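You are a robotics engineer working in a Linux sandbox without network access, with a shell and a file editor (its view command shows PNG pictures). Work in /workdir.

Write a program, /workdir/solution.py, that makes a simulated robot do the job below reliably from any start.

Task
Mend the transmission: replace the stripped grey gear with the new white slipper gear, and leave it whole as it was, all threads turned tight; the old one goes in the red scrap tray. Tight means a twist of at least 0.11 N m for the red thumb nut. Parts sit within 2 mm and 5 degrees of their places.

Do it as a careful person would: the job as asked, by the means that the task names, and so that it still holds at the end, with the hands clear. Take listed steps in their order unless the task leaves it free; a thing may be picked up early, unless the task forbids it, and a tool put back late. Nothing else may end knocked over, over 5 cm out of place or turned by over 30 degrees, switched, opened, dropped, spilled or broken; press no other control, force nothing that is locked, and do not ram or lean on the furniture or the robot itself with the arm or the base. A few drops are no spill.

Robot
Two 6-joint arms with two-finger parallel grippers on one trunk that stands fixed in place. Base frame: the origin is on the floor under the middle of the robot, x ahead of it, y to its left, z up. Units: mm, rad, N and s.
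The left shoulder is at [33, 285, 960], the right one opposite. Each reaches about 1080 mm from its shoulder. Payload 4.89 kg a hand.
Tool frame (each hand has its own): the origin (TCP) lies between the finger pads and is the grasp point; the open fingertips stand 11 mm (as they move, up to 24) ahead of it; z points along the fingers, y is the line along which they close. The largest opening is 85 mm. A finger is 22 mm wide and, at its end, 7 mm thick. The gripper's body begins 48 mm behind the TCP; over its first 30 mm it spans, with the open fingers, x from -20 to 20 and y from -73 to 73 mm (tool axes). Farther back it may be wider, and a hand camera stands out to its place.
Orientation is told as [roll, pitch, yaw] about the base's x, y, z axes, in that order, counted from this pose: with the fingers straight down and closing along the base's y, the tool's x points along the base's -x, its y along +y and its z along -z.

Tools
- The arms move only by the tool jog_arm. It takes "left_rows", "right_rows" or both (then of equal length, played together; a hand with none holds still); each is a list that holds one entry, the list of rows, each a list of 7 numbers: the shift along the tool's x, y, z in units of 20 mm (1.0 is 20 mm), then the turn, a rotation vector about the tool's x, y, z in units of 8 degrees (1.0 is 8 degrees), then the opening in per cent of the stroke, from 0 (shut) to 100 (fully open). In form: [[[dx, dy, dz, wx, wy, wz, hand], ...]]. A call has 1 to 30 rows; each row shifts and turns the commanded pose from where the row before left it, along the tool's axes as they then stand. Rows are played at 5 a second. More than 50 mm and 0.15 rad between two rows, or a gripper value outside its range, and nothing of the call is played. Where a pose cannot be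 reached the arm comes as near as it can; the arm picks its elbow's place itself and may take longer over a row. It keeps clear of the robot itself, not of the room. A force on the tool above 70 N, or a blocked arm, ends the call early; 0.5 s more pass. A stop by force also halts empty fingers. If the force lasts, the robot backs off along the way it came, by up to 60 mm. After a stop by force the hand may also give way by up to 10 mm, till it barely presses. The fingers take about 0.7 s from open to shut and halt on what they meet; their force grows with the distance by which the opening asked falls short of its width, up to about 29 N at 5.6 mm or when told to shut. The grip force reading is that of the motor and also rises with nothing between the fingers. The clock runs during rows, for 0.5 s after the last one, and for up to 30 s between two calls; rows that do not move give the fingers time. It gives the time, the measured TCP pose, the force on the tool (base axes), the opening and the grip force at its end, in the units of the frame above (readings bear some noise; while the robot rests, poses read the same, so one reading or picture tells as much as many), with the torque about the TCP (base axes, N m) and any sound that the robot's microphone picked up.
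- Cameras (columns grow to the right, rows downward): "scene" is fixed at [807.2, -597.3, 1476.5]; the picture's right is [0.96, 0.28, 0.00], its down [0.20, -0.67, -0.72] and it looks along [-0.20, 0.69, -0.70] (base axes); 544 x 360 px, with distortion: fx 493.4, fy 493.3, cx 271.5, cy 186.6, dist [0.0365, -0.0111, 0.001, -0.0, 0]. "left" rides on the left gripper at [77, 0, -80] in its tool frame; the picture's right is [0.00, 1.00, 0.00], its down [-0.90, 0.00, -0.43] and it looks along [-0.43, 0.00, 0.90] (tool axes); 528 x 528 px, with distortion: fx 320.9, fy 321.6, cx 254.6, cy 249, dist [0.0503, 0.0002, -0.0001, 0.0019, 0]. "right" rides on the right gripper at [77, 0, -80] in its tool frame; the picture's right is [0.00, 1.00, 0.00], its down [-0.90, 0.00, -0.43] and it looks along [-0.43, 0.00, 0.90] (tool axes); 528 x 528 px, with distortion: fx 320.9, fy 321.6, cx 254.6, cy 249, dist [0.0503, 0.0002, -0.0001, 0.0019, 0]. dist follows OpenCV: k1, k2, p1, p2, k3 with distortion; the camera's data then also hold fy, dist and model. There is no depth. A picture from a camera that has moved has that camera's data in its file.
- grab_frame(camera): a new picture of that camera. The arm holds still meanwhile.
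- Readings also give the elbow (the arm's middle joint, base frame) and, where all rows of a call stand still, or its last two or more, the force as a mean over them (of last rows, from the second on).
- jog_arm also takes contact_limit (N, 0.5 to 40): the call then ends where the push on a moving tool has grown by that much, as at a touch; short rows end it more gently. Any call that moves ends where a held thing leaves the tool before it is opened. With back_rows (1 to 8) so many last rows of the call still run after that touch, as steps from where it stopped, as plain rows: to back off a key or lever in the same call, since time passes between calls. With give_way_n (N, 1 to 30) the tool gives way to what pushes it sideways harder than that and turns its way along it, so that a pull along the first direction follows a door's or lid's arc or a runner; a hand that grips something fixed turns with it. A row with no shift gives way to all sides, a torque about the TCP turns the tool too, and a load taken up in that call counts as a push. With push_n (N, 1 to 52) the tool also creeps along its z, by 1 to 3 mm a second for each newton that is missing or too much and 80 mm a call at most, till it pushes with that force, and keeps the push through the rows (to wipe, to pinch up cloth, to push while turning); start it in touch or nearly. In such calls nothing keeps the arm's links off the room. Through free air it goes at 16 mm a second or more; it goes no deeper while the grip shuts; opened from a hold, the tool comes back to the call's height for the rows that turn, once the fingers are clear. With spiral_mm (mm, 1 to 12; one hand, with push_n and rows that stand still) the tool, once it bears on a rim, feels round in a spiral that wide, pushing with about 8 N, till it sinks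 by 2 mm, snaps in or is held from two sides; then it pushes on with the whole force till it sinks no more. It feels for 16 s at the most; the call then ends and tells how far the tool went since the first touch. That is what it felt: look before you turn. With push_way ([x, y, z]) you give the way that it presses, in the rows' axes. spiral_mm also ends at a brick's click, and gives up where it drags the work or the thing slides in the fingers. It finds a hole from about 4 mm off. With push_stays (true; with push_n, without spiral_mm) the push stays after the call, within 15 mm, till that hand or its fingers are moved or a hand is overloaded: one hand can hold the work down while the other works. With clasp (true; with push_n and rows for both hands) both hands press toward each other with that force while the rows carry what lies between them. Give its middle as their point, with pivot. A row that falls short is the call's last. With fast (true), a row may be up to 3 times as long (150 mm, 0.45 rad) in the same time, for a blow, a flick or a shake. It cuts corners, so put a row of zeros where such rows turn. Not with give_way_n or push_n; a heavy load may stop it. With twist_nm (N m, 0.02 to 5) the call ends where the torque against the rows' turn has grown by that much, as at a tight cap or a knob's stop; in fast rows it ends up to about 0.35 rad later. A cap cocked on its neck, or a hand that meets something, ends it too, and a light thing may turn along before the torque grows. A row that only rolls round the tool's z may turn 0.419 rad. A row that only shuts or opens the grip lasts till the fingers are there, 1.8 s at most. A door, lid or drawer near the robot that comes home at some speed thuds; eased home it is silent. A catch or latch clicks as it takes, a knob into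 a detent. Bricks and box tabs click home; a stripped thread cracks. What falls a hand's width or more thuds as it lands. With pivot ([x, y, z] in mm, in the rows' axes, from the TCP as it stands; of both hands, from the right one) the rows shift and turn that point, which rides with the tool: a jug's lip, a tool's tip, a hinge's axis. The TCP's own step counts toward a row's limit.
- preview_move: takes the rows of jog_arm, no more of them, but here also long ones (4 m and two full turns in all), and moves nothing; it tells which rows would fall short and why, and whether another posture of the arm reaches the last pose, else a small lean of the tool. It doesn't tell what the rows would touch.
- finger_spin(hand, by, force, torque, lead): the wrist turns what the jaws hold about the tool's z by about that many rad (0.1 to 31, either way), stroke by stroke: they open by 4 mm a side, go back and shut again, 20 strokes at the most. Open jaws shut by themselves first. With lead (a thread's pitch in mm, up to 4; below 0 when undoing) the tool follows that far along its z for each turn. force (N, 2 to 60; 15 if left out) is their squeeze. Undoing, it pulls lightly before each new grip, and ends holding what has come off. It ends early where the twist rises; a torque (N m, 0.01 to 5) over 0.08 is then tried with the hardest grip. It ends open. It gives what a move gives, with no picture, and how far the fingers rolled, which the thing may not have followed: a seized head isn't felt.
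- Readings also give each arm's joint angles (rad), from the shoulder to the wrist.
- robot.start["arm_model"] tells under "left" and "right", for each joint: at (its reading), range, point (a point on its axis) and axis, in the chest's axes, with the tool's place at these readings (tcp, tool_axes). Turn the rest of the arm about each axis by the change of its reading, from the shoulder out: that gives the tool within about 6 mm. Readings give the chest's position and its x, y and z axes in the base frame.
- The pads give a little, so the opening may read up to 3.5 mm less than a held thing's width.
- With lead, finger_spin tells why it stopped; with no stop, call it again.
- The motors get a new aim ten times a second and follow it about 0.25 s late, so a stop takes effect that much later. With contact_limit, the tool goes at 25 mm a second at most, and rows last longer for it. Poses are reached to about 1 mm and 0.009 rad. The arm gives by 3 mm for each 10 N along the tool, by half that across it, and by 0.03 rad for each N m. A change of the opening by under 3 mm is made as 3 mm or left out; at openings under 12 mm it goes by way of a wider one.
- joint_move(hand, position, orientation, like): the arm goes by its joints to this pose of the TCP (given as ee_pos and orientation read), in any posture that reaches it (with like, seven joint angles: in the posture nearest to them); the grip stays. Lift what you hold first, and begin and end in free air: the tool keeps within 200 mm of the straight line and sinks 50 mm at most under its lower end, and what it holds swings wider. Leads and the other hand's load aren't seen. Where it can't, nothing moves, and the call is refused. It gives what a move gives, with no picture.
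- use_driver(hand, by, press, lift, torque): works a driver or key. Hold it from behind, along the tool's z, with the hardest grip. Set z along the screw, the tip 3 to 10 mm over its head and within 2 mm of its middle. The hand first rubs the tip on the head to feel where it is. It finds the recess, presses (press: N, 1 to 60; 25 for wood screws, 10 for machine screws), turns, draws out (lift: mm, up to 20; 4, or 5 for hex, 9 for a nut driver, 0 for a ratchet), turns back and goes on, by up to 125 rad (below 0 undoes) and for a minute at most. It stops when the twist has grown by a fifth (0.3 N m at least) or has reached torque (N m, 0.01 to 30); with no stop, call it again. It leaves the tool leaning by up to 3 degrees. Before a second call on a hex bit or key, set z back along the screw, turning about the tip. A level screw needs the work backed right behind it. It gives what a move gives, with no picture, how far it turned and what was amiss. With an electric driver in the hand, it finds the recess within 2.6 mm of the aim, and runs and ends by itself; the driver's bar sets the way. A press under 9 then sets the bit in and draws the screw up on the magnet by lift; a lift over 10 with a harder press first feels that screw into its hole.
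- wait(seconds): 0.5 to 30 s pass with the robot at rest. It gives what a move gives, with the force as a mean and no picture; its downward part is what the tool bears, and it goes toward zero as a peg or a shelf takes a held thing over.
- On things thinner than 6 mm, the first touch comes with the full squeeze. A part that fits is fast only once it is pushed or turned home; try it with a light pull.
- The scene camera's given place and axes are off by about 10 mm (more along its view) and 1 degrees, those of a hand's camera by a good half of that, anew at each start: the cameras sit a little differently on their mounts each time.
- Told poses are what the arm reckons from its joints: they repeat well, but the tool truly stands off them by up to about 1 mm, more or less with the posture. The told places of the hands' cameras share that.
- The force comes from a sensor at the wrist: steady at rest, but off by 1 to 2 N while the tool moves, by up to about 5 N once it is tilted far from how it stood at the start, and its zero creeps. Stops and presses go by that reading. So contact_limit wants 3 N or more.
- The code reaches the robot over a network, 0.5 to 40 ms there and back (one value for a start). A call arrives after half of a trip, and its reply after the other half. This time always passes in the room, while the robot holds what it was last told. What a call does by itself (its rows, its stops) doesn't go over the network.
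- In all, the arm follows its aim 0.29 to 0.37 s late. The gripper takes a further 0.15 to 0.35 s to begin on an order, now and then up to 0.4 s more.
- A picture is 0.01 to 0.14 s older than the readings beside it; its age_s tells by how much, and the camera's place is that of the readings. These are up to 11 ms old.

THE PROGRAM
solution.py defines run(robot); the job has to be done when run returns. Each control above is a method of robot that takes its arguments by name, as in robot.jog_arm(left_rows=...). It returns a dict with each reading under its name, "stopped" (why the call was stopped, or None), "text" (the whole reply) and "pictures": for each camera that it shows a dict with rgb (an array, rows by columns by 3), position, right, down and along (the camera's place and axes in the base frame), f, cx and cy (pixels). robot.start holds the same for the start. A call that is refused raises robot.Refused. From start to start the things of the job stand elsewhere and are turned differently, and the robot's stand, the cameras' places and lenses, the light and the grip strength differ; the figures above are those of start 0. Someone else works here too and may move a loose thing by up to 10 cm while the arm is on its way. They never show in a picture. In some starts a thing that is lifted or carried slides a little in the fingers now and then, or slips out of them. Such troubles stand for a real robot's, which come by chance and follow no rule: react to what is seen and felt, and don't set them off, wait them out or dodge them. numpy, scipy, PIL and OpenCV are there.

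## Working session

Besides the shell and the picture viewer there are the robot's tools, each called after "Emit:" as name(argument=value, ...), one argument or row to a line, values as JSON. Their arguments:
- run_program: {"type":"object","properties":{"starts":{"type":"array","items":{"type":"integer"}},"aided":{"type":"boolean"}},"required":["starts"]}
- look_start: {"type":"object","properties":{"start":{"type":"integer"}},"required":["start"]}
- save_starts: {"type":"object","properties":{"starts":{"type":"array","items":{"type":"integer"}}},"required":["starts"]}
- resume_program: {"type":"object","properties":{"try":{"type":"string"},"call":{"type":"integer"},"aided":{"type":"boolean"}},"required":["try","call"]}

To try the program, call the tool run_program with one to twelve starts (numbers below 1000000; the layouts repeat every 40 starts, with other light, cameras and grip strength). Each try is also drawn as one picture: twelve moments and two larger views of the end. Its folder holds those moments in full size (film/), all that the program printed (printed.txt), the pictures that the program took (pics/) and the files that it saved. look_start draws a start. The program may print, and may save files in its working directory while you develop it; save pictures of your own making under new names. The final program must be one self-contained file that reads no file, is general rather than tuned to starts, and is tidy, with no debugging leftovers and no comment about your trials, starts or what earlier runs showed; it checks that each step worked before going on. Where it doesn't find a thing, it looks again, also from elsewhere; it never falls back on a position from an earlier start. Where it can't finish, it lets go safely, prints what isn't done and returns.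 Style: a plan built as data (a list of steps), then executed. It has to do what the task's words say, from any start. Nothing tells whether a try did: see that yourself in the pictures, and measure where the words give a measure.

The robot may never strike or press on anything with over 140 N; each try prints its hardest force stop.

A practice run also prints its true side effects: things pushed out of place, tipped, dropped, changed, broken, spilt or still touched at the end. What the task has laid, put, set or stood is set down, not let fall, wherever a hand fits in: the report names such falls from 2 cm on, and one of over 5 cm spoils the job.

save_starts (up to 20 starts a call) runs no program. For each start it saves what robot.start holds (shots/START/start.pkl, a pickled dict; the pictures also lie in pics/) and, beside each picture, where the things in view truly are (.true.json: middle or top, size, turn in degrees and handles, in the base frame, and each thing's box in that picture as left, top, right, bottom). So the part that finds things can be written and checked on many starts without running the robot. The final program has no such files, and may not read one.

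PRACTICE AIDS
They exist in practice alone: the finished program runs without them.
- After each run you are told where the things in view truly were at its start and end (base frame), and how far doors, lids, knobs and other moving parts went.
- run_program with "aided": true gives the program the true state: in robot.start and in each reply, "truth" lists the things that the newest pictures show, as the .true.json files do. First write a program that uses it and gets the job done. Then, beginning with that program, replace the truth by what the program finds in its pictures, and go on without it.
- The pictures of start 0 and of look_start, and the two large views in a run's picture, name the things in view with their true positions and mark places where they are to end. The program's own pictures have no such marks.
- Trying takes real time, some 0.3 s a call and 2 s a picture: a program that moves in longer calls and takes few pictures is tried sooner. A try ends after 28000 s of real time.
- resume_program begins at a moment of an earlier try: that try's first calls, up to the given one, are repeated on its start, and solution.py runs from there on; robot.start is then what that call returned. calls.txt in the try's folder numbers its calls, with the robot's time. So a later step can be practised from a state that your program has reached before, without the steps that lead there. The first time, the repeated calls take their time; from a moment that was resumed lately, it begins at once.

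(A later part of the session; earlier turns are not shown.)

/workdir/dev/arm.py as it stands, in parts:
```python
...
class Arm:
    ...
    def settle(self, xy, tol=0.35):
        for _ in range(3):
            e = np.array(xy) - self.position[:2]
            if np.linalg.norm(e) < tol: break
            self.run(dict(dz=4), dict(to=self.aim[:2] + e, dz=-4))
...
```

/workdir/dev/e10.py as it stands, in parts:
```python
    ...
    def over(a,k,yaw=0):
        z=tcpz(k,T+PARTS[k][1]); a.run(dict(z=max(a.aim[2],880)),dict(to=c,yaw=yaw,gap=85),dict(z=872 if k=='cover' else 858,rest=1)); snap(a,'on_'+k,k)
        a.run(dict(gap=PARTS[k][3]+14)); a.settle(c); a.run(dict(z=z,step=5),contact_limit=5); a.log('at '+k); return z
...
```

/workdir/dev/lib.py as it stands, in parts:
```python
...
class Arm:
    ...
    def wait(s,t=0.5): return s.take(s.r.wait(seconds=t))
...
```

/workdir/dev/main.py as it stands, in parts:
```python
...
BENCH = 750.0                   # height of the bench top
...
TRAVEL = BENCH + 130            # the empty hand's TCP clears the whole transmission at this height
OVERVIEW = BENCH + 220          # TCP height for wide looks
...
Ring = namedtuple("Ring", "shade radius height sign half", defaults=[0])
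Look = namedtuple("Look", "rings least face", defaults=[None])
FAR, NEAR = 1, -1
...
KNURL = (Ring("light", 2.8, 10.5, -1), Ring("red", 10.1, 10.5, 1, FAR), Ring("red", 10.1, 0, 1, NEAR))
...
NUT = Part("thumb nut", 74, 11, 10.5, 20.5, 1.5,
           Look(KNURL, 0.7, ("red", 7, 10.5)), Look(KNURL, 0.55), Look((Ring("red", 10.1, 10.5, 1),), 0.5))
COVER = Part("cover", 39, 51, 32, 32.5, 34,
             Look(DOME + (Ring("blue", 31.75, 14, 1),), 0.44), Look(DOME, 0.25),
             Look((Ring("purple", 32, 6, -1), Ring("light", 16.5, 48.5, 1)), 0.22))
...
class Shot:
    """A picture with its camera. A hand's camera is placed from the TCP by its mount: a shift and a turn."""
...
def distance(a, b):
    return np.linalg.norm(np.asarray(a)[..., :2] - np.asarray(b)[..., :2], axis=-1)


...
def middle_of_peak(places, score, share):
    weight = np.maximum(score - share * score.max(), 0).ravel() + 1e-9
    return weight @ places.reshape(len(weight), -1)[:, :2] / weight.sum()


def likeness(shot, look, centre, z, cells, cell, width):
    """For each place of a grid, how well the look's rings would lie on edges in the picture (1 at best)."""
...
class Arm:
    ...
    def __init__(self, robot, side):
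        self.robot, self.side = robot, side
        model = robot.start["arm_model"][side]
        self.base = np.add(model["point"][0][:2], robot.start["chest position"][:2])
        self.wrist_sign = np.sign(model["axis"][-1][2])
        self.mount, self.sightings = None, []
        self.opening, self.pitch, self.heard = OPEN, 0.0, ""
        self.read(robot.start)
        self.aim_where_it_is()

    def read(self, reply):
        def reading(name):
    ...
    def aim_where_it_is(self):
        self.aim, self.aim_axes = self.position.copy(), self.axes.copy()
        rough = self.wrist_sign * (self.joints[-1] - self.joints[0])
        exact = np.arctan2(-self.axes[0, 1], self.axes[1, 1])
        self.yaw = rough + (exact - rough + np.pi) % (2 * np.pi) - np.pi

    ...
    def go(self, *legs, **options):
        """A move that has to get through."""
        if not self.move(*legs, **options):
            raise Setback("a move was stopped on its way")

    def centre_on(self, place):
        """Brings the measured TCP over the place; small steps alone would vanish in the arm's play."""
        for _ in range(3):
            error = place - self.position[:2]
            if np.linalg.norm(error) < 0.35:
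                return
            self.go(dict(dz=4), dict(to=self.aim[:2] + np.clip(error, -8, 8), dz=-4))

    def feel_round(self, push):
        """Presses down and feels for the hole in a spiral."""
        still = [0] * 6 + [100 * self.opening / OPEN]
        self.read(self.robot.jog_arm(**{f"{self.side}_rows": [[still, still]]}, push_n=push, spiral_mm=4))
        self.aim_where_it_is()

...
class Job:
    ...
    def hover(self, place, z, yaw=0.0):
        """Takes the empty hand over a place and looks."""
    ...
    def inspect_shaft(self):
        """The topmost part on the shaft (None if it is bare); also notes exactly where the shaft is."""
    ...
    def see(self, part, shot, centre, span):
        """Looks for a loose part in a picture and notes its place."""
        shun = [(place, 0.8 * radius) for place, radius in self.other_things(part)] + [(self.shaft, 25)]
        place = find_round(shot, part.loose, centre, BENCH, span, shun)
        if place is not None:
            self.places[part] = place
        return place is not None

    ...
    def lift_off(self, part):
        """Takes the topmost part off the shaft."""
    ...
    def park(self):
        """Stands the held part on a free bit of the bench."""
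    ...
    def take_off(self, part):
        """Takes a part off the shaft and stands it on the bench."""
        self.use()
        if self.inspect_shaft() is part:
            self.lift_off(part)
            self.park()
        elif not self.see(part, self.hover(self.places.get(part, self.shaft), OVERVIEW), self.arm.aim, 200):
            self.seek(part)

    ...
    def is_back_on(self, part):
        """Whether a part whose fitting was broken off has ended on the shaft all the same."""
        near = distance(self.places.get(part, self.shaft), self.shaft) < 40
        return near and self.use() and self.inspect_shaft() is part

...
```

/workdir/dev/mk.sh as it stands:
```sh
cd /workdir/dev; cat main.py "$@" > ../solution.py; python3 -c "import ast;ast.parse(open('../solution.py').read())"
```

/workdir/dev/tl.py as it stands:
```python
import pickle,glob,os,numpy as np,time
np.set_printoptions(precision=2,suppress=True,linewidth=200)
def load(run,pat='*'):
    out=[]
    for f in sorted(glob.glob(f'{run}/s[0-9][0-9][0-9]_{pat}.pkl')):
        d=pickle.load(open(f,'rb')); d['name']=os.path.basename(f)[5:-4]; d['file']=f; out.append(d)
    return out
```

```bash
cd /workdir; python3 - <<'E'
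import json
d=json.load(open('shots/0/pics/000_scene.true.json')) if __import__('os').path.exists('shots/0/pics/000_scene.true.json') else None
import glob
print(glob.glob('shots/0/*'),glob.glob('shots/0/pics/*'))
f=[x for x in glob.glob('shots/0/**/*scene*.true.json',recursive=True)][0]
for t in json.load(open(f)) if isinstance(json.load(open(f)),list) else json.load(open(f)).get('things',[]):
    print({k:v for k,v in t.items() if k!='box'})
E
cat > dev/t16.py <<'E'
import sys; sys.path.insert(0,'/workdir/dev')
from main import *
from tl import *
L={'cur':NUT.fitted,'halves':Look(KNURL[1:],0),'knurl':Look(KNURL,0),'far':Look((KNURL[1],),0),'mix':Look((Ring("red",10.1,10.5,1,FAR),Ring("light",2.8,10.5,-1)),0)}
import main
def best(shot,look,c,z,span):
    places,score=likeness(shot,look,c,z,int(span/0.25),0.25,min(1.5*np.linalg.norm(shot.position-[*c,z])/shot.focal[0],2))
    return middle_of_peak(places,score,0.85),score.max()
for run in sorted(glob.glob('/workdir/runs/014*')):
    for d in load(run,'*inspect_shaft*'):
        s=Shot(d['pic'],d['p'],d['mount']); T=d['truth']
        c=np.array(load(run,'*inspect_shaft*')[0]['truth']['nut'][0][:2])
        on=[k for k in T if k!='tray' and distance(T[k][0],c)<3]
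        top=max(on,key=lambda k:T[k][0][2]+100*(k=='cover')) if on else '-'
        out=''
        for n,l in L.items():
            p,sc=best(s,l,c,BENCH+NUT.seat,4); out+=' %s %.2f(%.1f)'%(n,sc,distance(p,c))
        p,sc=best(s,COVER.fitted,c,BENCH+COVER.seat,3); out+=' | cover %.2f(%.1f)'%(sc,distance(p,c))
        print(run[-2:],d['file'].split('/')[-1][1:4],top.ljust(6),out)
E
python3 dev/t16.py | sort -k3,3
```

```text
['shots/0/start.pkl', 'shots/0/pics'] ['shots/0/pics/000_scene.png', 'shots/0/pics/000_left.json', 'shots/0/pics/000_left.png', 'shots/0/pics/000_scene.json', 'shots/0/pics/000_scene.true.json', 'shots/0/pics/000_right.true.json', 'shots/0/pics/000_right.png', 'shots/0/pics/000_left.true.json', 'shots/0/pics/000_right.json']
{'name': 'white slipper gear', 'centre': [833.0, -133.0, 754.0], 'size': [54.0, 54.0, 8.0], 'yaw': -157.0, 'tilt': 0, 'foot_top_z': [750.0, 758.0]}
{'name': 'silver pressure plate', 'centre': [721.0, 14.0, 807.0], 'size': [28.0, 28.0, 10.0], 'yaw': -45.0, 'tilt': 0, 'foot_top_z': [802.0, 812.0]}
{'name': 'green slipper spring', 'centre': [721.0, 14.0, 818.0], 'size': [14.0, 14.0, 12.0], 'yaw': -45.0, 'tilt': 0, 'foot_top_z': [812.0, 824.0]}
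{'name': 'red thumb nut', 'centre': [721.0, 14.0, 829.0], 'size': [21.0, 21.0, 11.0], 'yaw': -45.0, 'tilt': 0, 'foot_top_z': [824.0, 835.0]}
{'name': 'clear gear cover', 'centre': [721.0, 14.0, 815.0], 'size': [64.0, 64.0, 51.0], 'yaw': -45.0, 'tilt': 0, 'foot_top_z': [789.0, 840.0]}
{'name': 'stripped grey gear', 'centre': [721.0, 14.0, 798.0], 'size': [54.0, 54.0, 8.0], 'yaw': -45.0, 'tilt': 0, 'foot_top_z': [794.0, 802.0]}
{'name': 'red scrap tray', 'top': [666.0, -72.0, 754.0], 'size': [96.0, 76.0], 'yaw': 53.0}
{'name': 'red scrap tray', 'centre': [666.0, -72.0, 761.0], 'size': [104.0, 84.0, 22.0], 'yaw': 53.0, 'tilt': 0, 'foot_top_z': [750.0, 772.0]}
{'name': 'sponge', 'centre': [841.0, 333.0, 765.0], 'corners': [[891.0, 340.0, 754.0], [815.0, 375.0, 753.0], [792.0, 325.0, 755.0], [868.0, 290.0, 777.0]], 'top_z': 780.0}
{'name': 'charge current dial', 'centre': [955.0, 203.0, 806.0], 'handles': [[955.0, 203.0, 806.0]], 'moves': 'turns', 'axis': [0.0, 0.0, -1.0], 'pivot': [955.0, 203.0, 798.0], 'now': 0.0, 'shut_open': [-60.0, 60.0]}
41 028 -       cur 0.10(3.6) halves 0.04(4.2) knurl 0.20(4.2) far 0.11(3.8) mix 0.34(4.2) | cover 0.14(1.8)
48 028 -       cur 0.28(1.5) halves 0.21(3.8) knurl 0.24(3.0) far 0.40(1.7) mix 0.35(1.4) | cover 0.05(2.0)
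40 007 cover   cur 0.71(0.3) halves 0.62(0.7) knurl 0.57(1.1) far 0.72(0.4) mix 0.57(1.1) | cover 0.38(0.9)
40 010 cover   cur 0.62(0.5) halves 0.56(0.8) knurl 0.51(1.0) far 0.62(0.6) mix 0.50(1.0) | cover 0.38(0.9)
40 043 cover   cur 0.63(0.4) halves 0.70(1.0) knurl 0.61(1.4) far 0.66(0.8) mix 0.53(1.5) | cover 0.42(1.6)
41 007 cover   cur 0.90(1.8) halves 0.69(1.9) knurl 0.62(1.8) far 0.89(1.8) mix 0.67(1.8) | cover 0.45(1.4)
41 010 cover   cur 0.90(1.9) halves 0.71(1.9) knurl 0.62(1.9) far 0.89(1.8) mix 0.66(1.9) | cover 0.43(1.4)
41 048 cover   cur 0.90(1.7) halves 0.84(1.7) knurl 0.71(1.7) far 0.90(1.7) mix 0.67(1.8) | cover 0.45(1.3)
48 007 cover   cur 0.91(0.6) halves 0.74(0.5) knurl 0.66(0.8) far 0.90(0.4) mix 0.69(0.7) | cover 0.45(0.9)
48 010 cover   cur 0.91(0.8) halves 0.75(0.8) knurl 0.66(1.0) far 0.91(0.7) mix 0.67(1.0) | cover 0.45(1.4)
48 048 cover   cur 0.89(0.6) halves 0.84(0.8) knurl 0.72(1.0) far 0.90(0.5) mix 0.68(1.1) | cover 0.42(1.1)
53 007 cover   cur 0.91(0.2) halves 0.79(1.1) knurl 0.71(1.4) far 0.92(0.6) mix 0.73(1.5) | cover 0.40(0.9)
53 010 cover   cur 0.91(0.1) halves 0.80(1.0) knurl 0.72(1.4) far 0.92(0.5) mix 0.74(1.4) | cover 0.40(0.7)
53 043 cover   cur 0.90(0.1) halves 0.88(0.7) knurl 0.76(1.2) far 0.92(0.3) mix 0.74(1.3) | cover 0.43(0.9)
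40 025 new     cur 0.13(5.3) halves 0.18(4.1) knurl 0.12(4.6) far 0.29(4.2) mix 0.16(4.6) | cover 0.20(1.2)
41 032 new     cur -0.03(0.0) halves -0.00(0.0) knurl 0.13(4.0) far -0.07(0.0) mix 0.18(4.0) | cover 0.29(1.9)
48 032 new     cur 0.10(4.8) halves 0.17(4.4) knurl 0.15(3.8) far 0.30(4.6) mix 0.19(3.9) | cover 0.20(1.2)
53 025 new     cur 0.15(2.8) halves 0.23(4.0) knurl 0.27(4.3) far 0.35(3.6) mix 0.38(4.2) | cover 0.23(0.4)
40 012 nut     cur 0.63(3.1) halves 0.89(0.9) knurl 0.82(1.7) far 0.83(0.7) mix 0.76(1.8) | cover 0.12(4.2)
40 037 nut     cur 0.64(3.3) halves 0.88(0.8) knurl 0.80(1.6) far 0.78(0.5) mix 0.71(1.7) | cover 0.25(4.0)
41 012 nut     cur 0.71(2.8) halves 0.87(1.8) knurl 0.76(1.9) far 0.78(1.8) mix 0.66(1.9) | cover 0.18(4.0)
41 044 nut     cur 0.69(2.6) halves 0.85(1.6) knurl 0.75(1.7) far 0.74(1.8) mix 0.64(1.7) | cover 0.24(3.6)
48 012 nut     cur 0.82(1.7) halves 0.96(0.5) knurl 0.82(1.1) far 0.94(0.4) mix 0.75(1.2) | cover 0.22(4.2)
48 044 nut     cur 0.83(1.0) halves 0.96(0.6) knurl 0.85(1.2) far 0.95(0.4) mix 0.78(1.3) | cover 0.23(3.2)
53 012 nut     cur 0.86(0.6) halves 0.97(1.3) knurl 0.91(1.9) far 0.97(0.8) mix 0.87(1.9) | cover 0.10(3.2)
53 039 nut     cur 0.89(0.4) halves 0.97(0.9) knurl 0.90(1.6) far 0.97(0.4) mix 0.86(1.6) | cover 0.16(1.5)
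40 019 old     cur 0.10(2.4) halves 0.22(3.1) knurl 0.31(2.2) far 0.31(4.1) mix 0.42(3.9) | cover 0.14(4.2)
41 019 old     cur 0.01(4.4) halves 0.08(3.9) knurl 0.20(2.3) far 0.04(5.3) mix 0.26(2.9) | cover 0.20(1.5)
48 019 old     cur 0.11(0.3) halves 0.27(3.6) knurl 0.40(3.3) far 0.35(4.0) mix 0.51(3.2) | cover 0.18(2.9)
53 019 old     cur 0.13(2.7) halves 0.27(2.3) knurl 0.35(3.4) far 0.41(3.7) mix 0.48(3.7) | cover 0.16(1.5)
40 016 plate   cur 0.11(1.8) halves 0.16(3.3) knurl 0.29(3.5) far 0.32(4.0) mix 0.44(3.7) | cover 0.15(2.7)
40 029 plate   cur 0.11(4.4) halves 0.15(4.1) knurl 0.16(4.5) far 0.29(4.2) mix 0.22(4.5) | cover 0.23(2.5)
41 016 plate   cur 0.02(4.3) halves 0.04(4.0) knurl 0.21(4.9) far 0.02(3.7) mix 0.29(4.8) | cover 0.16(2.8)
41 036 plate   cur -0.05(0.0) halves -0.00(0.0) knurl 0.11(3.9) far -0.06(0.0) mix 0.17(3.9) | cover 0.33(2.0)
48 016 plate   cur 0.13(2.4) halves 0.22(4.1) knurl 0.38(3.5) far 0.35(4.1) mix 0.52(3.4) | cover 0.24(3.3)
48 036 plate   cur 0.15(4.8) halves 0.16(4.0) knurl 0.15(2.5) far 0.34(4.5) mix 0.20(1.6) | cover 0.30(2.0)
53 016 plate   cur 0.16(2.7) halves 0.21(2.3) knurl 0.33(3.4) far 0.40(3.4) mix 0.49(3.6) | cover 0.21(3.1)
53 029 plate   cur 0.18(2.1) halves 0.21(3.9) knurl 0.27(4.4) far 0.38(3.9) mix 0.41(4.4) | cover 0.24(0.9)
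40 014 spring  cur 0.17(3.5) halves 0.14(5.5) knurl 0.21(1.6) far 0.33(4.1) mix 0.46(3.8) | cover 0.11(1.5)
40 033 spring  cur 0.19(3.9) halves 0.09(5.5) knurl 0.07(5.7) far 0.29(4.1) mix 0.26(4.8) | cover 0.22(1.3)
41 014 spring  cur 0.04(4.2) halves 0.12(5.1) knurl 0.16(4.3) far 0.03(4.1) mix 0.25(2.6) | cover 0.16(2.2)
41 040 spring  cur 0.06(5.5) halves 0.12(5.6) knurl 0.15(5.3) far 0.05(3.5) mix 0.12(4.7) | cover 0.25(2.0)
48 014 spring  cur 0.18(0.7) halves 0.14(4.7) knurl 0.27(1.9) far 0.36(4.0) mix 0.52(3.4) | cover 0.15(2.4)
48 040 spring  cur 0.19(3.2) halves 0.11(5.6) knurl 0.04(1.1) far 0.31(4.2) mix 0.29(4.8) | cover 0.34(2.7)
53 014 spring  cur 0.23(3.6) halves 0.17(4.3) knurl 0.27(2.4) far 0.41(3.6) mix 0.52(3.6) | cover 0.17(1.4)
53 033 spring  cur 0.24(4.0) halves 0.09(4.3) knurl 0.06(4.5) far 0.38(3.7) mix 0.30(4.7) | cover 0.25(2.0)
```

```bash
cd /workdir; python3 - <<'E'
import re
p='dev/main.py'; s=open(p).read()
def rep(a,b):
    global s
    assert s.count(a)==1,(s.count(a),a); s=s.replace(a,b)
rep('''Look(KNURL, 0.7, ("red", 7, 10.5)), Look(KNURL, 0.55), Look((Ring("red", 10.1, 10.5, 1),), 0.5))''',
    '''Look(KNURL, 0.7, ("red", 7, 10.5)), Look(KNURL, 0.55), Look(KNURL[1:] + KNURL[1:2], 0.45))''')
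rep('''                else:
                    self.aim_where_it_is()
                return False''','''                else:
                    self.settle()
                return False''')
rep('''    def centre_on(self, place):
        """Brings the measured TCP over the place; small steps alone would vanish in the arm's play."""
        for _ in range(3):
            error = place - self.position[:2]
            if np.linalg.norm(error) < 0.35:
                return
            self.go(dict(dz=4), dict(to=self.aim[:2] + np.clip(error, -8, 8), dz=-4))
''','''    def settle(self):
        """After a stop: lets the arm come to rest on its new commanded pose, and takes that over."""
        self.read(self.robot.wait(seconds=0.8))
        self.aim_where_it_is()

    def centre_on(self, place):
        """Brings the measured TCP over the place, each time from the same side because of the joints' play."""
        for _ in range(3):
            error = place - self.position[:2]
            if np.linalg.norm(error) < 0.35:
                return
            goal = self.aim[:2] + np.clip(error, -8, 8)
            self.go(dict(to=goal + [0, 2], dz=4), dict(to=goal, dz=-4))
''')
rep('''push_n=push, spiral_mm=4))
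        self.aim_where_it_is()''','''push_n=push, spiral_mm=4))
        self.settle()''')
rep('''        if self.inspect_shaft() is part:
            self.lift_off(part)
            self.park()
        elif not self.see(part, self.hover(self.places.get(part, self.shaft), OVERVIEW), self.arm.aim, 200):''','''        if part not in self.places or self.is_back_on(part):
            self.hover(self.arm.shaft, TRAVEL - 10)
            self.lift_off(part)
            self.park()
        elif not self.see(part, self.hover(self.places[part], OVERVIEW), self.arm.aim, 200):''')
open(p,'w').write(s)
E
sh dev/mk.sh wrap.py
```

```text
(no output)
```

Emit:
run_program(
  starts=[43,47,49,50,51,52,54,55,56,57,59,60],
  aided=true,
)

```text
start 43: the program ran to its end; ended at 464 s after 280 calls; force stops 0; side effects: none; picture: runs/015_start43/film.png
truly, at the start (base frame, mm): white slipper gear middle [751.0, -105.0, 754.0], turned 57.0 degrees; silver pressure plate middle [686.0, -21.0, 807.0], turned -45.0 degrees; green slipper spring middle [686.0, -21.0, 818.0], turned -45.0 degrees; red thumb nut middle [686.0, -21.0, 829.0], turned -45.0 degrees; clear gear cover middle [686.0, -21.0, 815.0], turned -45.0 degrees; stripped grey gear middle [686.0, -21.0, 798.0], turned -45.0 degrees; red scrap tray top [613.0, -107.0, 754.0], turned 61.0 degrees; red scrap tray middle [613.0, -107.0, 761.0], turned 61.0 degrees; sponge middle [806.0, 297.0, 765.0]
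truly, at the end (base frame, mm): white slipper gear middle [686.0, -21.0, 798.0], turned -36.0 degrees; silver pressure plate middle [686.0, -21.0, 807.0], turned -47.0 degrees; green slipper spring middle [686.0, -21.0, 818.0], turned -36.0 degrees; red thumb nut middle [686.0, -21.0, 829.0], turned 47.0 degrees; clear gear cover middle [686.0, -21.0, 815.0], turned -45.0 degrees; stripped grey gear middle [616.0, -106.0, 758.0], turned -75.0 degrees; red scrap tray top [613.0, -107.0, 754.0], turned 61.0 degrees; red scrap tray middle [613.0, -107.0, 761.0], turned 61.0 degrees; green pack plug middle [854.0, -23.0, 753.0], turned 49.0 degrees; green pack lead middle [891.0, -64.0, 753.0]; gold pack plug middle [892.0, 16.0, 753.0], turned 49.0 degrees; gold pack lead middle [930.0, -25.0, 753.0]; charge current dial middle [920.0, 168.0, 806.0], turned to 0.0 degrees (shut -60.0, open 60.0); charger start key middle [952.0, 136.0, 800.0], slid to -0.0 (shut 0.0, open 2.0); green label pack middle [958.0, -131.0, 758.0], turned -45.0 degrees; gold label pack middle [997.0, -92.0, 758.0], turned -45.0 degrees
truly, parts that move: charge current dial turns from -60 (shut) to 60 (open) degrees: 0 at the start, 0 to 0 on the way, 0 at the end; charger start key slides from 0 (shut) to 2 (open) mm: -0 at the start, -0 to -0 on the way, -0 at the end; load test key slides from 0 (shut) to 2 (open) mm: -0 at the start, -0 to -0 on the way, -0 at the end
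The transmission is mended.

start 47: the program ran to its end; ended at 486 s after 272 calls; force stops 0; side effects: none; picture: runs/015_start47/film.png
truly, at the start (base frame, mm): white slipper gear middle [767.0, -228.0, 754.0], turned 102.0 degrees; silver pressure plate middle [686.0, -21.0, 807.0], turned -45.0 degrees; green slipper spring middle [686.0, -21.0, 818.0], turned -45.0 degrees; red thumb nut middle [686.0, -21.0, 829.0], turned -45.0 degrees; clear gear cover middle [686.0, -21.0, 815.0], turned -45.0 degrees; stripped grey gear middle [686.0, -21.0, 798.0], turned -45.0 degrees; red scrap tray top [516.0, 36.0, 754.0], turned -45.0 degrees; red scrap tray middle [516.0, 36.0, 761.0], turned -45.0 degrees; sponge middle [806.0, 297.0, 765.0]; charge current dial middle [920.0, 168.0, 806.0], turned to 0.0 degrees (shut -60.0, open 60.0)
truly, at the end (base frame, mm): white slipper gear middle [686.0, -21.0, 798.0], turned 101.0 degrees; silver pressure plate middle [686.0, -21.0, 807.0], turned -47.0 degrees; green slipper spring middle [686.0, -21.0, 818.0], turned -50.0 degrees; red thumb nut middle [686.0, -21.0, 829.0], turned 152.0 degrees; clear gear cover middle [686.0, -21.0, 815.0], turned -45.0 degrees; stripped grey gear middle [518.0, 36.0, 758.0], turned 0.0 degrees; red scrap tray top [516.0, 36.0, 754.0], turned -45.0 degrees; green pack plug middle [854.0, -22.0, 753.0], turned 49.0 degrees; red scrap tray middle [516.0, 36.0, 761.0], turned -45.0 degrees; green pack lead middle [891.0, -64.0, 753.0]; gold pack plug middle [892.0, 17.0, 753.0], turned 49.0 degrees; gold pack lead middle [930.0, -25.0, 753.0]; charge current dial middle [920.0, 168.0, 806.0], turned to 0.0 degrees (shut -60.0, open 60.0); charger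 start key middle [952.0, 136.0, 800.0], slid to -0.0 (shut 0.0, open 2.0); green label pack middle [958.0, -130.0, 758.0], turned -45.0 degrees; gold label pack middle [997.0, -92.0, 758.0], turned -45.0 degrees
truly, parts that move: charge current dial turns from -60 (shut) to 60 (open) degrees: 0 at the start, 0 to 0 on the way, 0 at the end; charger start key slides from 0 (shut) to 2 (open) mm: -0 at the start, -0 to -0 on the way, -0 at the end; load test key slides from 0 (shut) to 2 (open) mm: -0 at the start, -0 to -0 on the way, -0 at the end
The transmission is mended.

start 49: the program ran to its end; ended at 468 s after 285 calls; force stops 0; side effects: none; picture: runs/015_start49/film.png
truly, at the start (base frame, mm): white slipper gear middle [829.0, -129.0, 754.0], turned -168.0 degrees; silver pressure plate middle [686.0, -21.0, 807.0], turned -45.0 degrees; green slipper spring middle [686.0, -21.0, 818.0], turned -45.0 degrees; red thumb nut middle [686.0, -21.0, 829.0], turned -45.0 degrees; clear gear cover middle [686.0, -21.0, 815.0], turned -45.0 degrees; stripped grey gear middle [686.0, -21.0, 798.0], turned -45.0 degrees; red scrap tray top [777.0, 20.0, 757.0], turned -72.0 degrees; sponge middle [806.0, 297.0, 765.0]; red scrap tray middle [777.0, 20.0, 764.0], turned -72.0 degrees
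truly, at the end (base frame, mm): white slipper gear middle [686.0, -22.0, 798.0], turned -167.0 degrees; silver pressure plate middle [686.0, -21.0, 807.0], turned -46.0 degrees; green slipper spring middle [686.0, -21.0, 818.0], turned -49.0 degrees; red thumb nut middle [686.0, -21.0, 829.0], turned -8.0 degrees; clear gear cover middle [686.0, -21.0, 815.0], turned -45.0 degrees; stripped grey gear middle [778.0, 21.0, 761.0], turned -26.0 degrees; red scrap tray top [777.0, 20.0, 757.0], turned -72.0 degrees; red scrap tray middle [777.0, 20.0, 764.0], turned -72.0 degrees; green pack plug middle [854.0, -23.0, 753.0], turned 49.0 degrees; green pack lead middle [891.0, -64.0, 753.0]; gold pack plug middle [892.0, 16.0, 753.0], turned 49.0 degrees; gold pack lead middle [930.0, -25.0, 753.0]; charge current dial middle [920.0, 168.0, 806.0], turned to 0.0 degrees (shut -60.0, open 60.0); charger start key middle [952.0, 136.0, 800.0], slid to -0.0 (shut 0.0, open 2.0); green label pack middle [958.0, -131.0, 758.0], turned -45.0 degrees; gold label pack middle [997.0, -92.0, 758.0], turned -45.0 degrees
truly, parts that move: charge current dial turns from -60 (shut) to 60 (open) degrees: 0 at the start, 0 to 0 on the way, 0 at the end; charger start key slides from 0 (shut) to 2 (open) mm: -0 at the start, -0 to -0 on the way, -0 at the end; load test key slides from 0 (shut) to 2 (open) mm: -0 at the start, -0 to -0 on the way, -0 at the end
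Setback: the thumb nut slipped out
The transmission is mended.

start 50: the program ran to its end; ended at 104 s after 82 calls; force stops 0; side effects: none; picture: runs/015_start50/film.png
truly, at the start (base frame, mm): white slipper gear middle [627.0, -81.0, 754.0], turned 159.0 degrees; silver pressure plate middle [651.0, 85.0, 807.0], turned -45.0 degrees; green slipper spring middle [651.0, 85.0, 818.0], turned -45.0 degrees; red thumb nut middle [651.0, 85.0, 829.0], turned -45.0 degrees; clear gear cover middle [651.0, 85.0, 815.0], turned -45.0 degrees; stripped grey gear middle [651.0, 85.0, 798.0], turned -45.0 degrees; red scrap tray top [481.0, 141.0, 754.0], turned -45.0 degrees; sponge middle [771.0, 403.0, 765.0]; charge current dial middle [885.0, 274.0, 806.0], turned to 0.0 degrees (shut -60.0, open 60.0); red scrap tray middle [481.0, 141.0, 761.0], turned -45.0 degrees; charger start key middle [916.0, 242.0, 800.0], slid to -0.0 (shut 0.0, open 2.0)
truly, at the end (base frame, mm): white slipper gear middle [627.0, -81.0, 754.0], turned 159.0 degrees; silver pressure plate middle [651.0, 85.0, 807.0], turned -45.0 degrees; green slipper spring middle [651.0, 85.0, 818.0], turned -45.0 degrees; red thumb nut middle [651.0, 85.0, 829.0], turned -45.0 degrees; clear gear cover middle [651.0, 85.0, 815.0], turned -45.0 degrees; stripped grey gear middle [651.0, 85.0, 798.0], turned -45.0 degrees; red scrap tray top [481.0, 141.0, 754.0], turned -45.0 degrees; green pack plug middle [818.0, 83.0, 753.0], turned 49.0 degrees; red scrap tray middle [481.0, 141.0, 761.0], turned -45.0 degrees; gold pack plug middle [857.0, 122.0, 753.0], turned 49.0 degrees; green pack lead middle [855.0, 42.0, 753.0]; gold pack lead middle [894.0, 81.0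, 753.0]; charge current dial middle [885.0, 274.0, 806.0], turned to 0.0 degrees (shut -60.0, open 60.0); charger start key middle [916.0, 242.0, 800.0], slid to -0.0 (shut 0.0, open 2.0); green label pack middle [923.0, -25.0, 758.0], turned -45.0 degrees; pack charger middle [930.0, 265.0, 776.0], turned -45.0 degrees
truly, parts that move: charge current dial turns from -60 (shut) to 60 (open) degrees: 0 at the start, 0 to 0 on the way, 0 at the end; charger start key slides from 0 (shut) to 2 (open) mm: -0 at the start, -0 to -0 on the way, -0 at the end
Setback: the hand's camera could not be calibrated
Setback: the hand's camera could not be calibrated
Setback: the hand's camera could not be calibrated
Setback: the hand's camera could not be calibrated
Setback: the hand's camera could not be calibrated
Not done: find the transmission, the scrap tray and the white gear; take off the cover; unscrew the thumb nut; take off the spring; take off the pressure plate; lay the grey gear in the scrap tray; fit the white gear; put back the pressure plate; put back the spring; screw the thumb nut on tight; snap the cover back on

start 51: the program ran to its end; ended at 487 s after 287 calls; force stops 0; side effects: none; picture: runs/015_start51/film.png
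truly, at the start (base frame, mm): white slipper gear middle [838.0, -37.0, 754.0], turned 36.0 degrees; silver pressure plate middle [721.0, 14.0, 807.0], turned -45.0 degrees; green slipper spring middle [721.0, 14.0, 818.0], turned -45.0 degrees; red thumb nut middle [721.0, 14.0, 829.0], turned -45.0 degrees; clear gear cover middle [721.0, 14.0, 815.0], turned -45.0 degrees; stripped grey gear middle [721.0, 14.0, 798.0], turned -45.0 degrees; red scrap tray top [552.0, 71.0, 754.0], turned -45.0 degrees; red scrap tray middle [552.0, 71.0, 761.0], turned -45.0 degrees; green pack lead middle [926.0, -29.0, 753.0]; green label pack middle [993.0, -95.0, 758.0], turned -45.0 degrees; green pack plug middle [889.0, 13.0, 753.0], turned 49.0 degrees
truly, at the end (base frame, mm): white slipper gear middle [721.0, 14.0, 798.0], turned 12.0 degrees; silver pressure plate middle [721.0, 14.0, 807.0], turned -47.0 degrees; green slipper spring middle [721.0, 14.0, 818.0], turned -49.0 degrees; red thumb nut middle [721.0, 14.0, 829.0], turned 38.0 degrees; clear gear cover middle [721.0, 14.0, 815.0], turned -45.0 degrees; stripped grey gear middle [553.0, 70.0, 758.0], turned 1.0 degrees; red scrap tray top [552.0, 71.0, 754.0], turned -45.0 degrees; green pack plug middle [889.0, 13.0, 753.0], turned 49.0 degrees; red scrap tray middle [552.0, 71.0, 761.0], turned -45.0 degrees; green pack lead middle [926.0, -29.0, 753.0]; gold pack plug middle [928.0, 52.0, 753.0], turned 49.0 degrees; gold pack lead middle [965.0, 10.0, 753.0]; charge current dial middle [955.0, 203.0, 806.0], turned to 0.0 degrees (shut -60.0, open 60.0); charger start key middle [987.0, 171.0, 800.0], slid to -0.0 (shut 0.0, open 2.0); green label pack middle [993.0, -95.0, 758.0], turned -45.0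 degrees; gold label pack middle [1032.0, -57.0, 758.0], turned -45.0 degrees
truly, parts that move: charge current dial turns from -60 (shut) to 60 (open) degrees: 0 at the start, 0 to 0 on the way, 0 at the end; charger start key slides from 0 (shut) to 2 (open) mm: -0 at the start, -0 to -0 on the way, -0 at the end; load test key slides from 0 (shut) to 2 (open) mm: -0 at the start, -0 to -0 on the way, -0 at the end
The transmission is mended.

start 52: the program ran to its end; ended at 473 s after 271 calls; force stops 0; side effects: none; picture: runs/015_start52/film.png
truly, at the start (base frame, mm): white slipper gear middle [750.0, -124.0, 754.0], turned 147.0 degrees; silver pressure plate middle [686.0, -21.0, 807.0], turned -45.0 degrees; green slipper spring middle [686.0, -21.0, 818.0], turned -45.0 degrees; red thumb nut middle [686.0, -21.0, 829.0], turned -45.0 degrees; clear gear cover middle [686.0, -21.0, 815.0], turned -45.0 degrees; stripped grey gear middle [686.0, -21.0, 798.0], turned -45.0 degrees; red scrap tray top [516.0, 35.0, 754.0], turned -45.0 degrees; sponge middle [806.0, 297.0, 765.0]; charge current dial middle [920.0, 168.0, 806.0], turned to 0.0 degrees (shut -60.0, open 60.0); red scrap tray middle [516.0, 35.0, 761.0], turned -45.0 degrees
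truly, at the end (base frame, mm): white slipper gear middle [686.0, -21.0, 798.0], turned 77.0 degrees; silver pressure plate middle [686.0, -21.0, 807.0], turned -47.0 degrees; green slipper spring middle [686.0, -21.0, 818.0], turned 31.0 degrees; red thumb nut middle [686.0, -21.0, 829.0], turned 45.0 degrees; clear gear cover middle [686.0, -21.0, 815.0], turned -45.0 degrees; stripped grey gear middle [518.0, 35.0, 758.0], turned -1.0 degrees; red scrap tray top [516.0, 35.0, 754.0], turned -45.0 degrees; green pack plug middle [854.0, -23.0, 753.0], turned 49.0 degrees; red scrap tray middle [516.0, 35.0, 761.0], turned -45.0 degrees; green pack lead middle [891.0, -64.0, 753.0]; gold pack plug middle [892.0, 16.0, 753.0], turned 49.0 degrees; gold pack lead middle [930.0, -25.0, 753.0]; charge current dial middle [920.0, 168.0, 806.0], turned to 0.0 degrees (shut -60.0, open 60.0); charger start key middle [952.0, 136.0, 800.0], slid to -0.0 (shut 0.0, open 2.0); green label pack middle [958.0, -131.0, 758.0], turned -45.0 degrees; gold label pack middle [997.0, -92.0, 758.0], turned -45.0 degrees
truly, parts that move: charge current dial turns from -60 (shut) to 60 (open) degrees: 0 at the start, 0 to 0 on the way, 0 at the end; charger start key slides from 0 (shut) to 2 (open) mm: -0 at the start, -0 to -0 on the way, -0 at the end; load test key slides from 0 (shut) to 2 (open) mm: -0 at the start, -0 to -0 on the way, -0 at the end
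The transmission is mended.

start 54: the program ran to its end; ended at 502 s after 294 calls; force stops 0; side effects: none; picture: runs/015_start54/film.png
truly, at the start (base frame, mm): white slipper gear middle [843.0, -72.0, 754.0], turned 137.0 degrees; silver pressure plate middle [792.0, 85.0, 807.0], turned -45.0 degrees; green slipper spring middle [792.0, 85.0, 818.0], turned -45.0 degrees; red thumb nut middle [792.0, 85.0, 829.0], turned -45.0 degrees; clear gear cover middle [792.0, 85.0, 815.0], turned -45.0 degrees; stripped grey gear middle [792.0, 85.0, 798.0], turned -45.0 degrees; red scrap tray top [709.0, 21.0, 754.0], turned 118.0 degrees; red scrap tray middle [709.0, 21.0, 761.0], turned 118.0 degrees
truly, at the end (base frame, mm): white slipper gear middle [792.0, 85.0, 798.0], turned 135.0 degrees; silver pressure plate middle [792.0, 85.0, 807.0], turned -47.0 degrees; green slipper spring middle [791.0, 85.0, 818.0], turned -48.0 degrees; red thumb nut middle [792.0, 85.0, 829.0], turned 3.0 degrees; clear gear cover middle [792.0, 85.0, 815.0], turned -45.0 degrees; stripped grey gear middle [711.0, 20.0, 758.0], turned -17.0 degrees; red scrap tray top [709.0, 21.0, 754.0], turned 118.0 degrees; red scrap tray middle [709.0, 21.0, 761.0], turned 118.0 degrees; green pack plug middle [960.0, 83.0, 753.0], turned 49.0 degrees; green pack lead middle [997.0, 42.0, 753.0]; gold pack plug middle [998.0, 122.0, 753.0], turned 49.0 degrees; gold pack lead middle [1036.0, 81.0, 753.0]; green label pack middle [1064.0, -25.0, 758.0], turned -45.0 degrees; gold label pack middle [1103.0, 14.0, 758.0], turned -45.0 degrees; pack charger middle [1071.0, 265.0, 776.0], turned -45.0 degrees; pack checker middle [1170.0, 145.0, 765.0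], turned -45.0 degrees
truly, parts that move: charge current dial turns from -60 (shut) to 60 (open) degrees: 0 at the start, 0 to 0 on the way, 0 at the end; charger start key slides from 0 (shut) to 2 (open) mm: -0 at the start, -0 to -0 on the way, -0 at the end
The transmission is mended.

start 55: the program ran to its end; ended at 494 s after 290 calls; force stops 0; side effects: none; picture: runs/015_start55/film.png
truly, at the start (base frame, mm): white slipper gear middle [832.0, -111.0, 754.0], turned 9.0 degrees; silver pressure plate middle [721.0, 85.0, 807.0], turned -45.0 degrees; green slipper spring middle [721.0, 85.0, 818.0], turned -45.0 degrees; red thumb nut middle [721.0, 85.0, 829.0], turned -45.0 degrees; clear gear cover middle [721.0, 85.0, 815.0], turned -45.0 degrees; stripped grey gear middle [721.0, 85.0, 798.0], turned -45.0 degrees; red scrap tray top [654.0, -40.0, 754.0], turned 113.0 degrees; sponge middle [841.0, 403.0, 765.0]; charge current dial middle [955.0, 274.0, 806.0], turned to 0.0 degrees (shut -60.0, open 60.0); red scrap tray middle [654.0, -40.0, 761.0], turned 113.0 degrees; charger start key middle [987.0, 242.0, 800.0], slid to -0.0 (shut 0.0, open 2.0)
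truly, at the end (base frame, mm): white slipper gear middle [722.0, 85.0, 798.0], turned 8.0 degrees; silver pressure plate middle [721.0, 85.0, 807.0], turned -58.0 degrees; green slipper spring middle [721.0, 85.0, 818.0], turned -48.0 degrees; red thumb nut middle [721.0, 85.0, 829.0], turned 112.0 degrees; clear gear cover middle [721.0, 85.0, 815.0], turned -45.0 degrees; stripped grey gear middle [657.0, -41.0, 758.0], turned -22.0 degrees; red scrap tray top [654.0, -40.0, 754.0], turned 113.0 degrees; red scrap tray middle [654.0, -40.0, 761.0], turned 113.0 degrees; green pack plug middle [889.0, 83.0, 753.0], turned 49.0 degrees; green pack lead middle [926.0, 42.0, 753.0]; gold pack plug middle [928.0, 122.0, 753.0], turned 49.0 degrees; gold pack lead middle [965.0, 81.0, 753.0]; charge current dial middle [955.0, 274.0, 806.0], turned to 0.0 degrees (shut -60.0, open 60.0); charger start key middle [987.0, 242.0, 800.0], slid to -0.0 (shut 0.0, open 2.0); green label pack middle [993.0, -25.0, 758.0], turned -45.0 degrees; gold label pack middle [1032.0, 14.0, 758.0], turned -45.0 degrees
truly, parts that move: charge current dial turns from -60 (shut) to 60 (open) degrees: 0 at the start, 0 to 0 on the way, 0 at the end; charger start key slides from 0 (shut) to 2 (open) mm: -0 at the start, -0 to -0 on the way, -0 at the end; load test key slides from 0 (shut) to 2 (open) mm: -0 at the start, -0 to -0 on the way, -0 at the end
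The transmission is mended.

start 56: the program ran to its end; ended at 483 s after 280 calls; force stops 0; side effects: none; picture: runs/015_start56/film.png
truly, at the start (base frame, mm): white slipper gear middle [753.0, -105.0, 754.0], turned -122.0 degrees; silver pressure plate middle [721.0, 14.0, 807.0], turned -45.0 degrees; green slipper spring middle [721.0, 14.0, 818.0], turned -45.0 degrees; red thumb nut middle [721.0, 14.0, 829.0], turned -45.0 degrees; clear gear cover middle [721.0, 14.0, 815.0], turned -45.0 degrees; stripped grey gear middle [721.0, 14.0, 798.0], turned -45.0 degrees; red scrap tray top [552.0, 71.0, 754.0], turned -45.0 degrees; red scrap tray middle [552.0, 71.0, 761.0], turned -45.0 degrees; sponge middle [841.0, 332.0, 765.0]; green pack lead middle [926.0, -29.0, 753.0]
truly, at the end (base frame, mm): white slipper gear middle [721.0, 14.0, 798.0], turned -89.0 degrees; silver pressure plate middle [721.0, 15.0, 807.0], turned 113.0 degrees; green slipper spring middle [721.0, 15.0, 818.0], turned -48.0 degrees; red thumb nut middle [721.0, 14.0, 829.0], turned 45.0 degrees; clear gear cover middle [721.0, 14.0, 815.0], turned -45.0 degrees; stripped grey gear middle [555.0, 71.0, 758.0], turned 0.0 degrees; red scrap tray top [552.0, 71.0, 754.0], turned -45.0 degrees; green pack plug middle [889.0, 13.0, 753.0], turned 49.0 degrees; red scrap tray middle [552.0, 71.0, 761.0], turned -45.0 degrees; green pack lead middle [926.0, -29.0, 753.0]; gold pack plug middle [928.0, 52.0, 753.0], turned 49.0 degrees; gold pack lead middle [965.0, 10.0, 753.0]; charge current dial middle [955.0, 203.0, 806.0], turned to 0.0 degrees (shut -60.0, open 60.0); charger start key middle [987.0, 171.0, 800.0], slid to -0.0 (shut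 0.0, open 2.0); green label pack middle [993.0, -95.0, 758.0], turned -45.0 degrees; gold label pack middle [1032.0, -57.0, 758.0], turned -45.0 degrees
truly, parts that move: charge current dial turns from -60 (shut) to 60 (open) degrees: 0 at the start, 0 to 0 on the way, 0 at the end; charger start key slides from 0 (shut) to 2 (open) mm: -0 at the start, -0 to -0 on the way, -0 at the end; load test key slides from 0 (shut) to 2 (open) mm: -0 at the start, -0 to -0 on the way, -0 at the end
The transmission is mended.

start 57: the program ran to its end; ended at 501 s after 292 calls; force stops 0; side effects: none; picture: runs/015_start57/film.png
truly, at the start (base frame, mm): white slipper gear middle [797.0, -97.0, 754.0], turned -128.0 degrees; silver pressure plate middle [792.0, 85.0, 807.0], turned -45.0 degrees; green slipper spring middle [792.0, 85.0, 818.0], turned -45.0 degrees; red thumb nut middle [792.0, 85.0, 829.0], turned -45.0 degrees; clear gear cover middle [792.0, 85.0, 815.0], turned -45.0 degrees; stripped grey gear middle [792.0, 85.0, 798.0], turned -45.0 degrees; red scrap tray top [622.0, 141.0, 754.0], turned -45.0 degrees; red scrap tray middle [622.0, 141.0, 761.0], turned -45.0 degrees
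truly, at the end (base frame, mm): white slipper gear middle [792.0, 85.0, 798.0], turned -129.0 degrees; silver pressure plate middle [792.0, 85.0, 807.0], turned -56.0 degrees; green slipper spring middle [792.0, 85.0, 818.0], turned -48.0 degrees; red thumb nut middle [792.0, 85.0, 829.0], turned 31.0 degrees; clear gear cover middle [792.0, 85.0, 815.0], turned -45.0 degrees; stripped grey gear middle [625.0, 142.0, 758.0], turned 0.0 degrees; red scrap tray top [622.0, 141.0, 754.0], turned -45.0 degrees; green pack plug middle [960.0, 83.0, 753.0], turned 49.0 degrees; red scrap tray middle [622.0, 141.0, 761.0], turned -45.0 degrees; green pack lead middle [997.0, 42.0, 753.0]; gold pack plug middle [998.0, 122.0, 753.0], turned 49.0 degrees; gold pack lead middle [1036.0, 81.0, 753.0]; charge current dial middle [1026.0, 274.0, 806.0], turned to 0.0 degrees (shut -60.0, open 60.0); charger start key middle [1058.0, 242.0, 800.0], slid to -0.0 (shut 0.0, open 2.0); green label pack middle [1064.0, -25.0, 758.0], turned -45.0 degrees; gold label pack middle [1103.0, 14.0, 758.0], turned -45.0 degrees
truly, parts that move: charge current dial turns from -60 (shut) to 60 (open) degrees: 0 at the start, 0 to 0 on the way, 0 at the end; charger start key slides from 0 (shut) to 2 (open) mm: -0 at the start, -0 to -0 on the way, -0 at the end; load test key slides from 0 (shut) to 2 (open) mm: -0 at the start, -0 to -0 on the way, -0 at the end
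The transmission is mended.

start 59: the program ran to its end; ended at 525 s after 301 calls; force stops 0; side effects: none; picture: runs/015_start59/film.png
truly, at the start (base frame, mm): white slipper gear middle [858.0, -14.0, 754.0], turned -55.0 degrees; silver pressure plate middle [757.0, 49.0, 807.0], turned -45.0 degrees; green slipper spring middle [757.0, 49.0, 818.0], turned -45.0 degrees; red thumb nut middle [757.0, 49.0, 829.0], turned -45.0 degrees; clear gear cover middle [757.0, 49.0, 815.0], turned -45.0 degrees; stripped grey gear middle [757.0, 49.0, 798.0], turned -45.0 degrees; red scrap tray top [668.0, -14.0, 754.0], turned 58.0 degrees; red scrap tray middle [668.0, -14.0, 761.0], turned 58.0 degrees
truly, at the end (base frame, mm): white slipper gear middle [757.0, 50.0, 798.0], turned -69.0 degrees; silver pressure plate middle [757.0, 49.0, 807.0], turned -47.0 degrees; green slipper spring middle [757.0, 49.0, 818.0], turned -49.0 degrees; red thumb nut middle [757.0, 49.0, 829.0], turned 48.0 degrees; clear gear cover middle [757.0, 49.0, 815.0], turned -45.0 degrees; stripped grey gear middle [670.0, -11.0, 758.0], turned -77.0 degrees; red scrap tray top [668.0, -14.0, 754.0], turned 58.0 degrees; red scrap tray middle [668.0, -14.0, 761.0], turned 58.0 degrees; green pack plug middle [924.0, 48.0, 753.0], turned 49.0 degrees; green pack lead middle [961.0, 7.0, 753.0]; gold pack plug middle [963.0, 87.0, 753.0], turned 49.0 degrees; gold pack lead middle [1000.0, 45.0, 753.0]; charge current dial middle [991.0, 238.0, 806.0], turned to 0.0 degrees (shut -60.0, open 60.0); charger start key middle [1022.0, 206.0, 800.0], slid to -0.0 (shut 0.0, open 2.0); green label pack middle [1029.0, -60.0, 758.0], turned -45.0 degrees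; gold label pack middle [1068.0, -21.0, 758.0], turned -45.0 degrees
truly, parts that move: charge current dial turns from -60 (shut) to 60 (open) degrees: 0 at the start, 0 to 0 on the way, 0 at the end; charger start key slides from 0 (shut) to 2 (open) mm: -0 at the start, -0 to -0 on the way, -0 at the end; load test key slides from 0 (shut) to 2 (open) mm: -0 at the start, -0 to -0 on the way, -0 at the end
The transmission is mended.

start 60: the program ran to its end; ended at 492 s after 291 calls; force stops 0; side effects: none; picture: runs/015_start60/film.png
truly, at the start (base frame, mm): white slipper gear middle [827.0, -194.0, 754.0], turned 72.0 degrees; silver pressure plate middle [820.0, 0.0, 807.0], turned -90.0 degrees; green slipper spring middle [820.0, 0.0, 818.0], turned -90.0 degrees; red thumb nut middle [820.0, 0.0, 829.0], turned -90.0 degrees; clear gear cover middle [820.0, 0.0, 815.0], turned -90.0 degrees; stripped grey gear middle [820.0, 0.0, 798.0], turned -90.0 degrees; red scrap tray top [740.0, 160.0, 754.0], turned -90.0 degrees; green label pack middle [935.0, -270.0, 758.0], turned -90.0 degrees; green pack lead middle [934.0, -175.0, 753.0]; red scrap tray middle [740.0, 160.0, 761.0], turned -90.0 degrees; green pack plug middle [937.0, -120.0, 753.0], turned 4.0 degrees; gold label pack middle [990.0, -270.0, 758.0], turned -90.0 degrees; gold pack lead middle [989.0, -175.0, 753.0]; gold pack plug middle [992.0, -120.0, 753.0], turned 4.0 degrees
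truly, at the end (base frame, mm): white slipper gear middle [820.0, 0.0, 798.0], turned 72.0 degrees; silver pressure plate middle [820.0, 0.0, 807.0], turned -92.0 degrees; green slipper spring middle [820.0, 0.0, 818.0], turned -124.0 degrees; red thumb nut middle [820.0, 0.0, 829.0], turned -3.0 degrees; clear gear cover middle [820.0, 0.0, 815.0], turned -90.0 degrees; stripped grey gear middle [742.0, 161.0, 758.0], turned -90.0 degrees; red scrap tray top [740.0, 160.0, 754.0], turned -90.0 degrees; red scrap tray middle [740.0, 160.0, 761.0], turned -90.0 degrees; green pack lead middle [934.0, -175.0, 753.0]; gold pack plug middle [992.0, -120.0, 753.0], turned 4.0 degrees; gold pack lead middle [989.0, -175.0, 753.0]; charge current dial middle [1119.0, -32.0, 806.0], turned to 0.0 degrees (shut -60.0, open 60.0); charger start key middle [1119.0, -77.0, 800.0], slid to -0.0 (shut 0.0, open 2.0); green label pack middle [935.0, -270.0, 758.0], turned -90.0 degrees; gold label pack middle [990.0, -270.0, 758.0], turned -90.0 degrees; pack charger middle [1145.0, -70.0, 776.0], turned -90.0 degrees
truly, parts that move: charge current dial turns from -60 (shut) to 60 (open) degrees: 0 at the start, 0 to 0 on the way, 0 at the end; charger start key slides from 0 (shut) to 2 (open) mm: -0 at the start, -0 to -0 on the way, -0 at the end; load test key slides from 0 (shut) to 2 (open) mm: -0 at the start, -0 to -0 on the way, -0 at the end
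Setback: the thumb nut slipped out
The transmission is mended.
```

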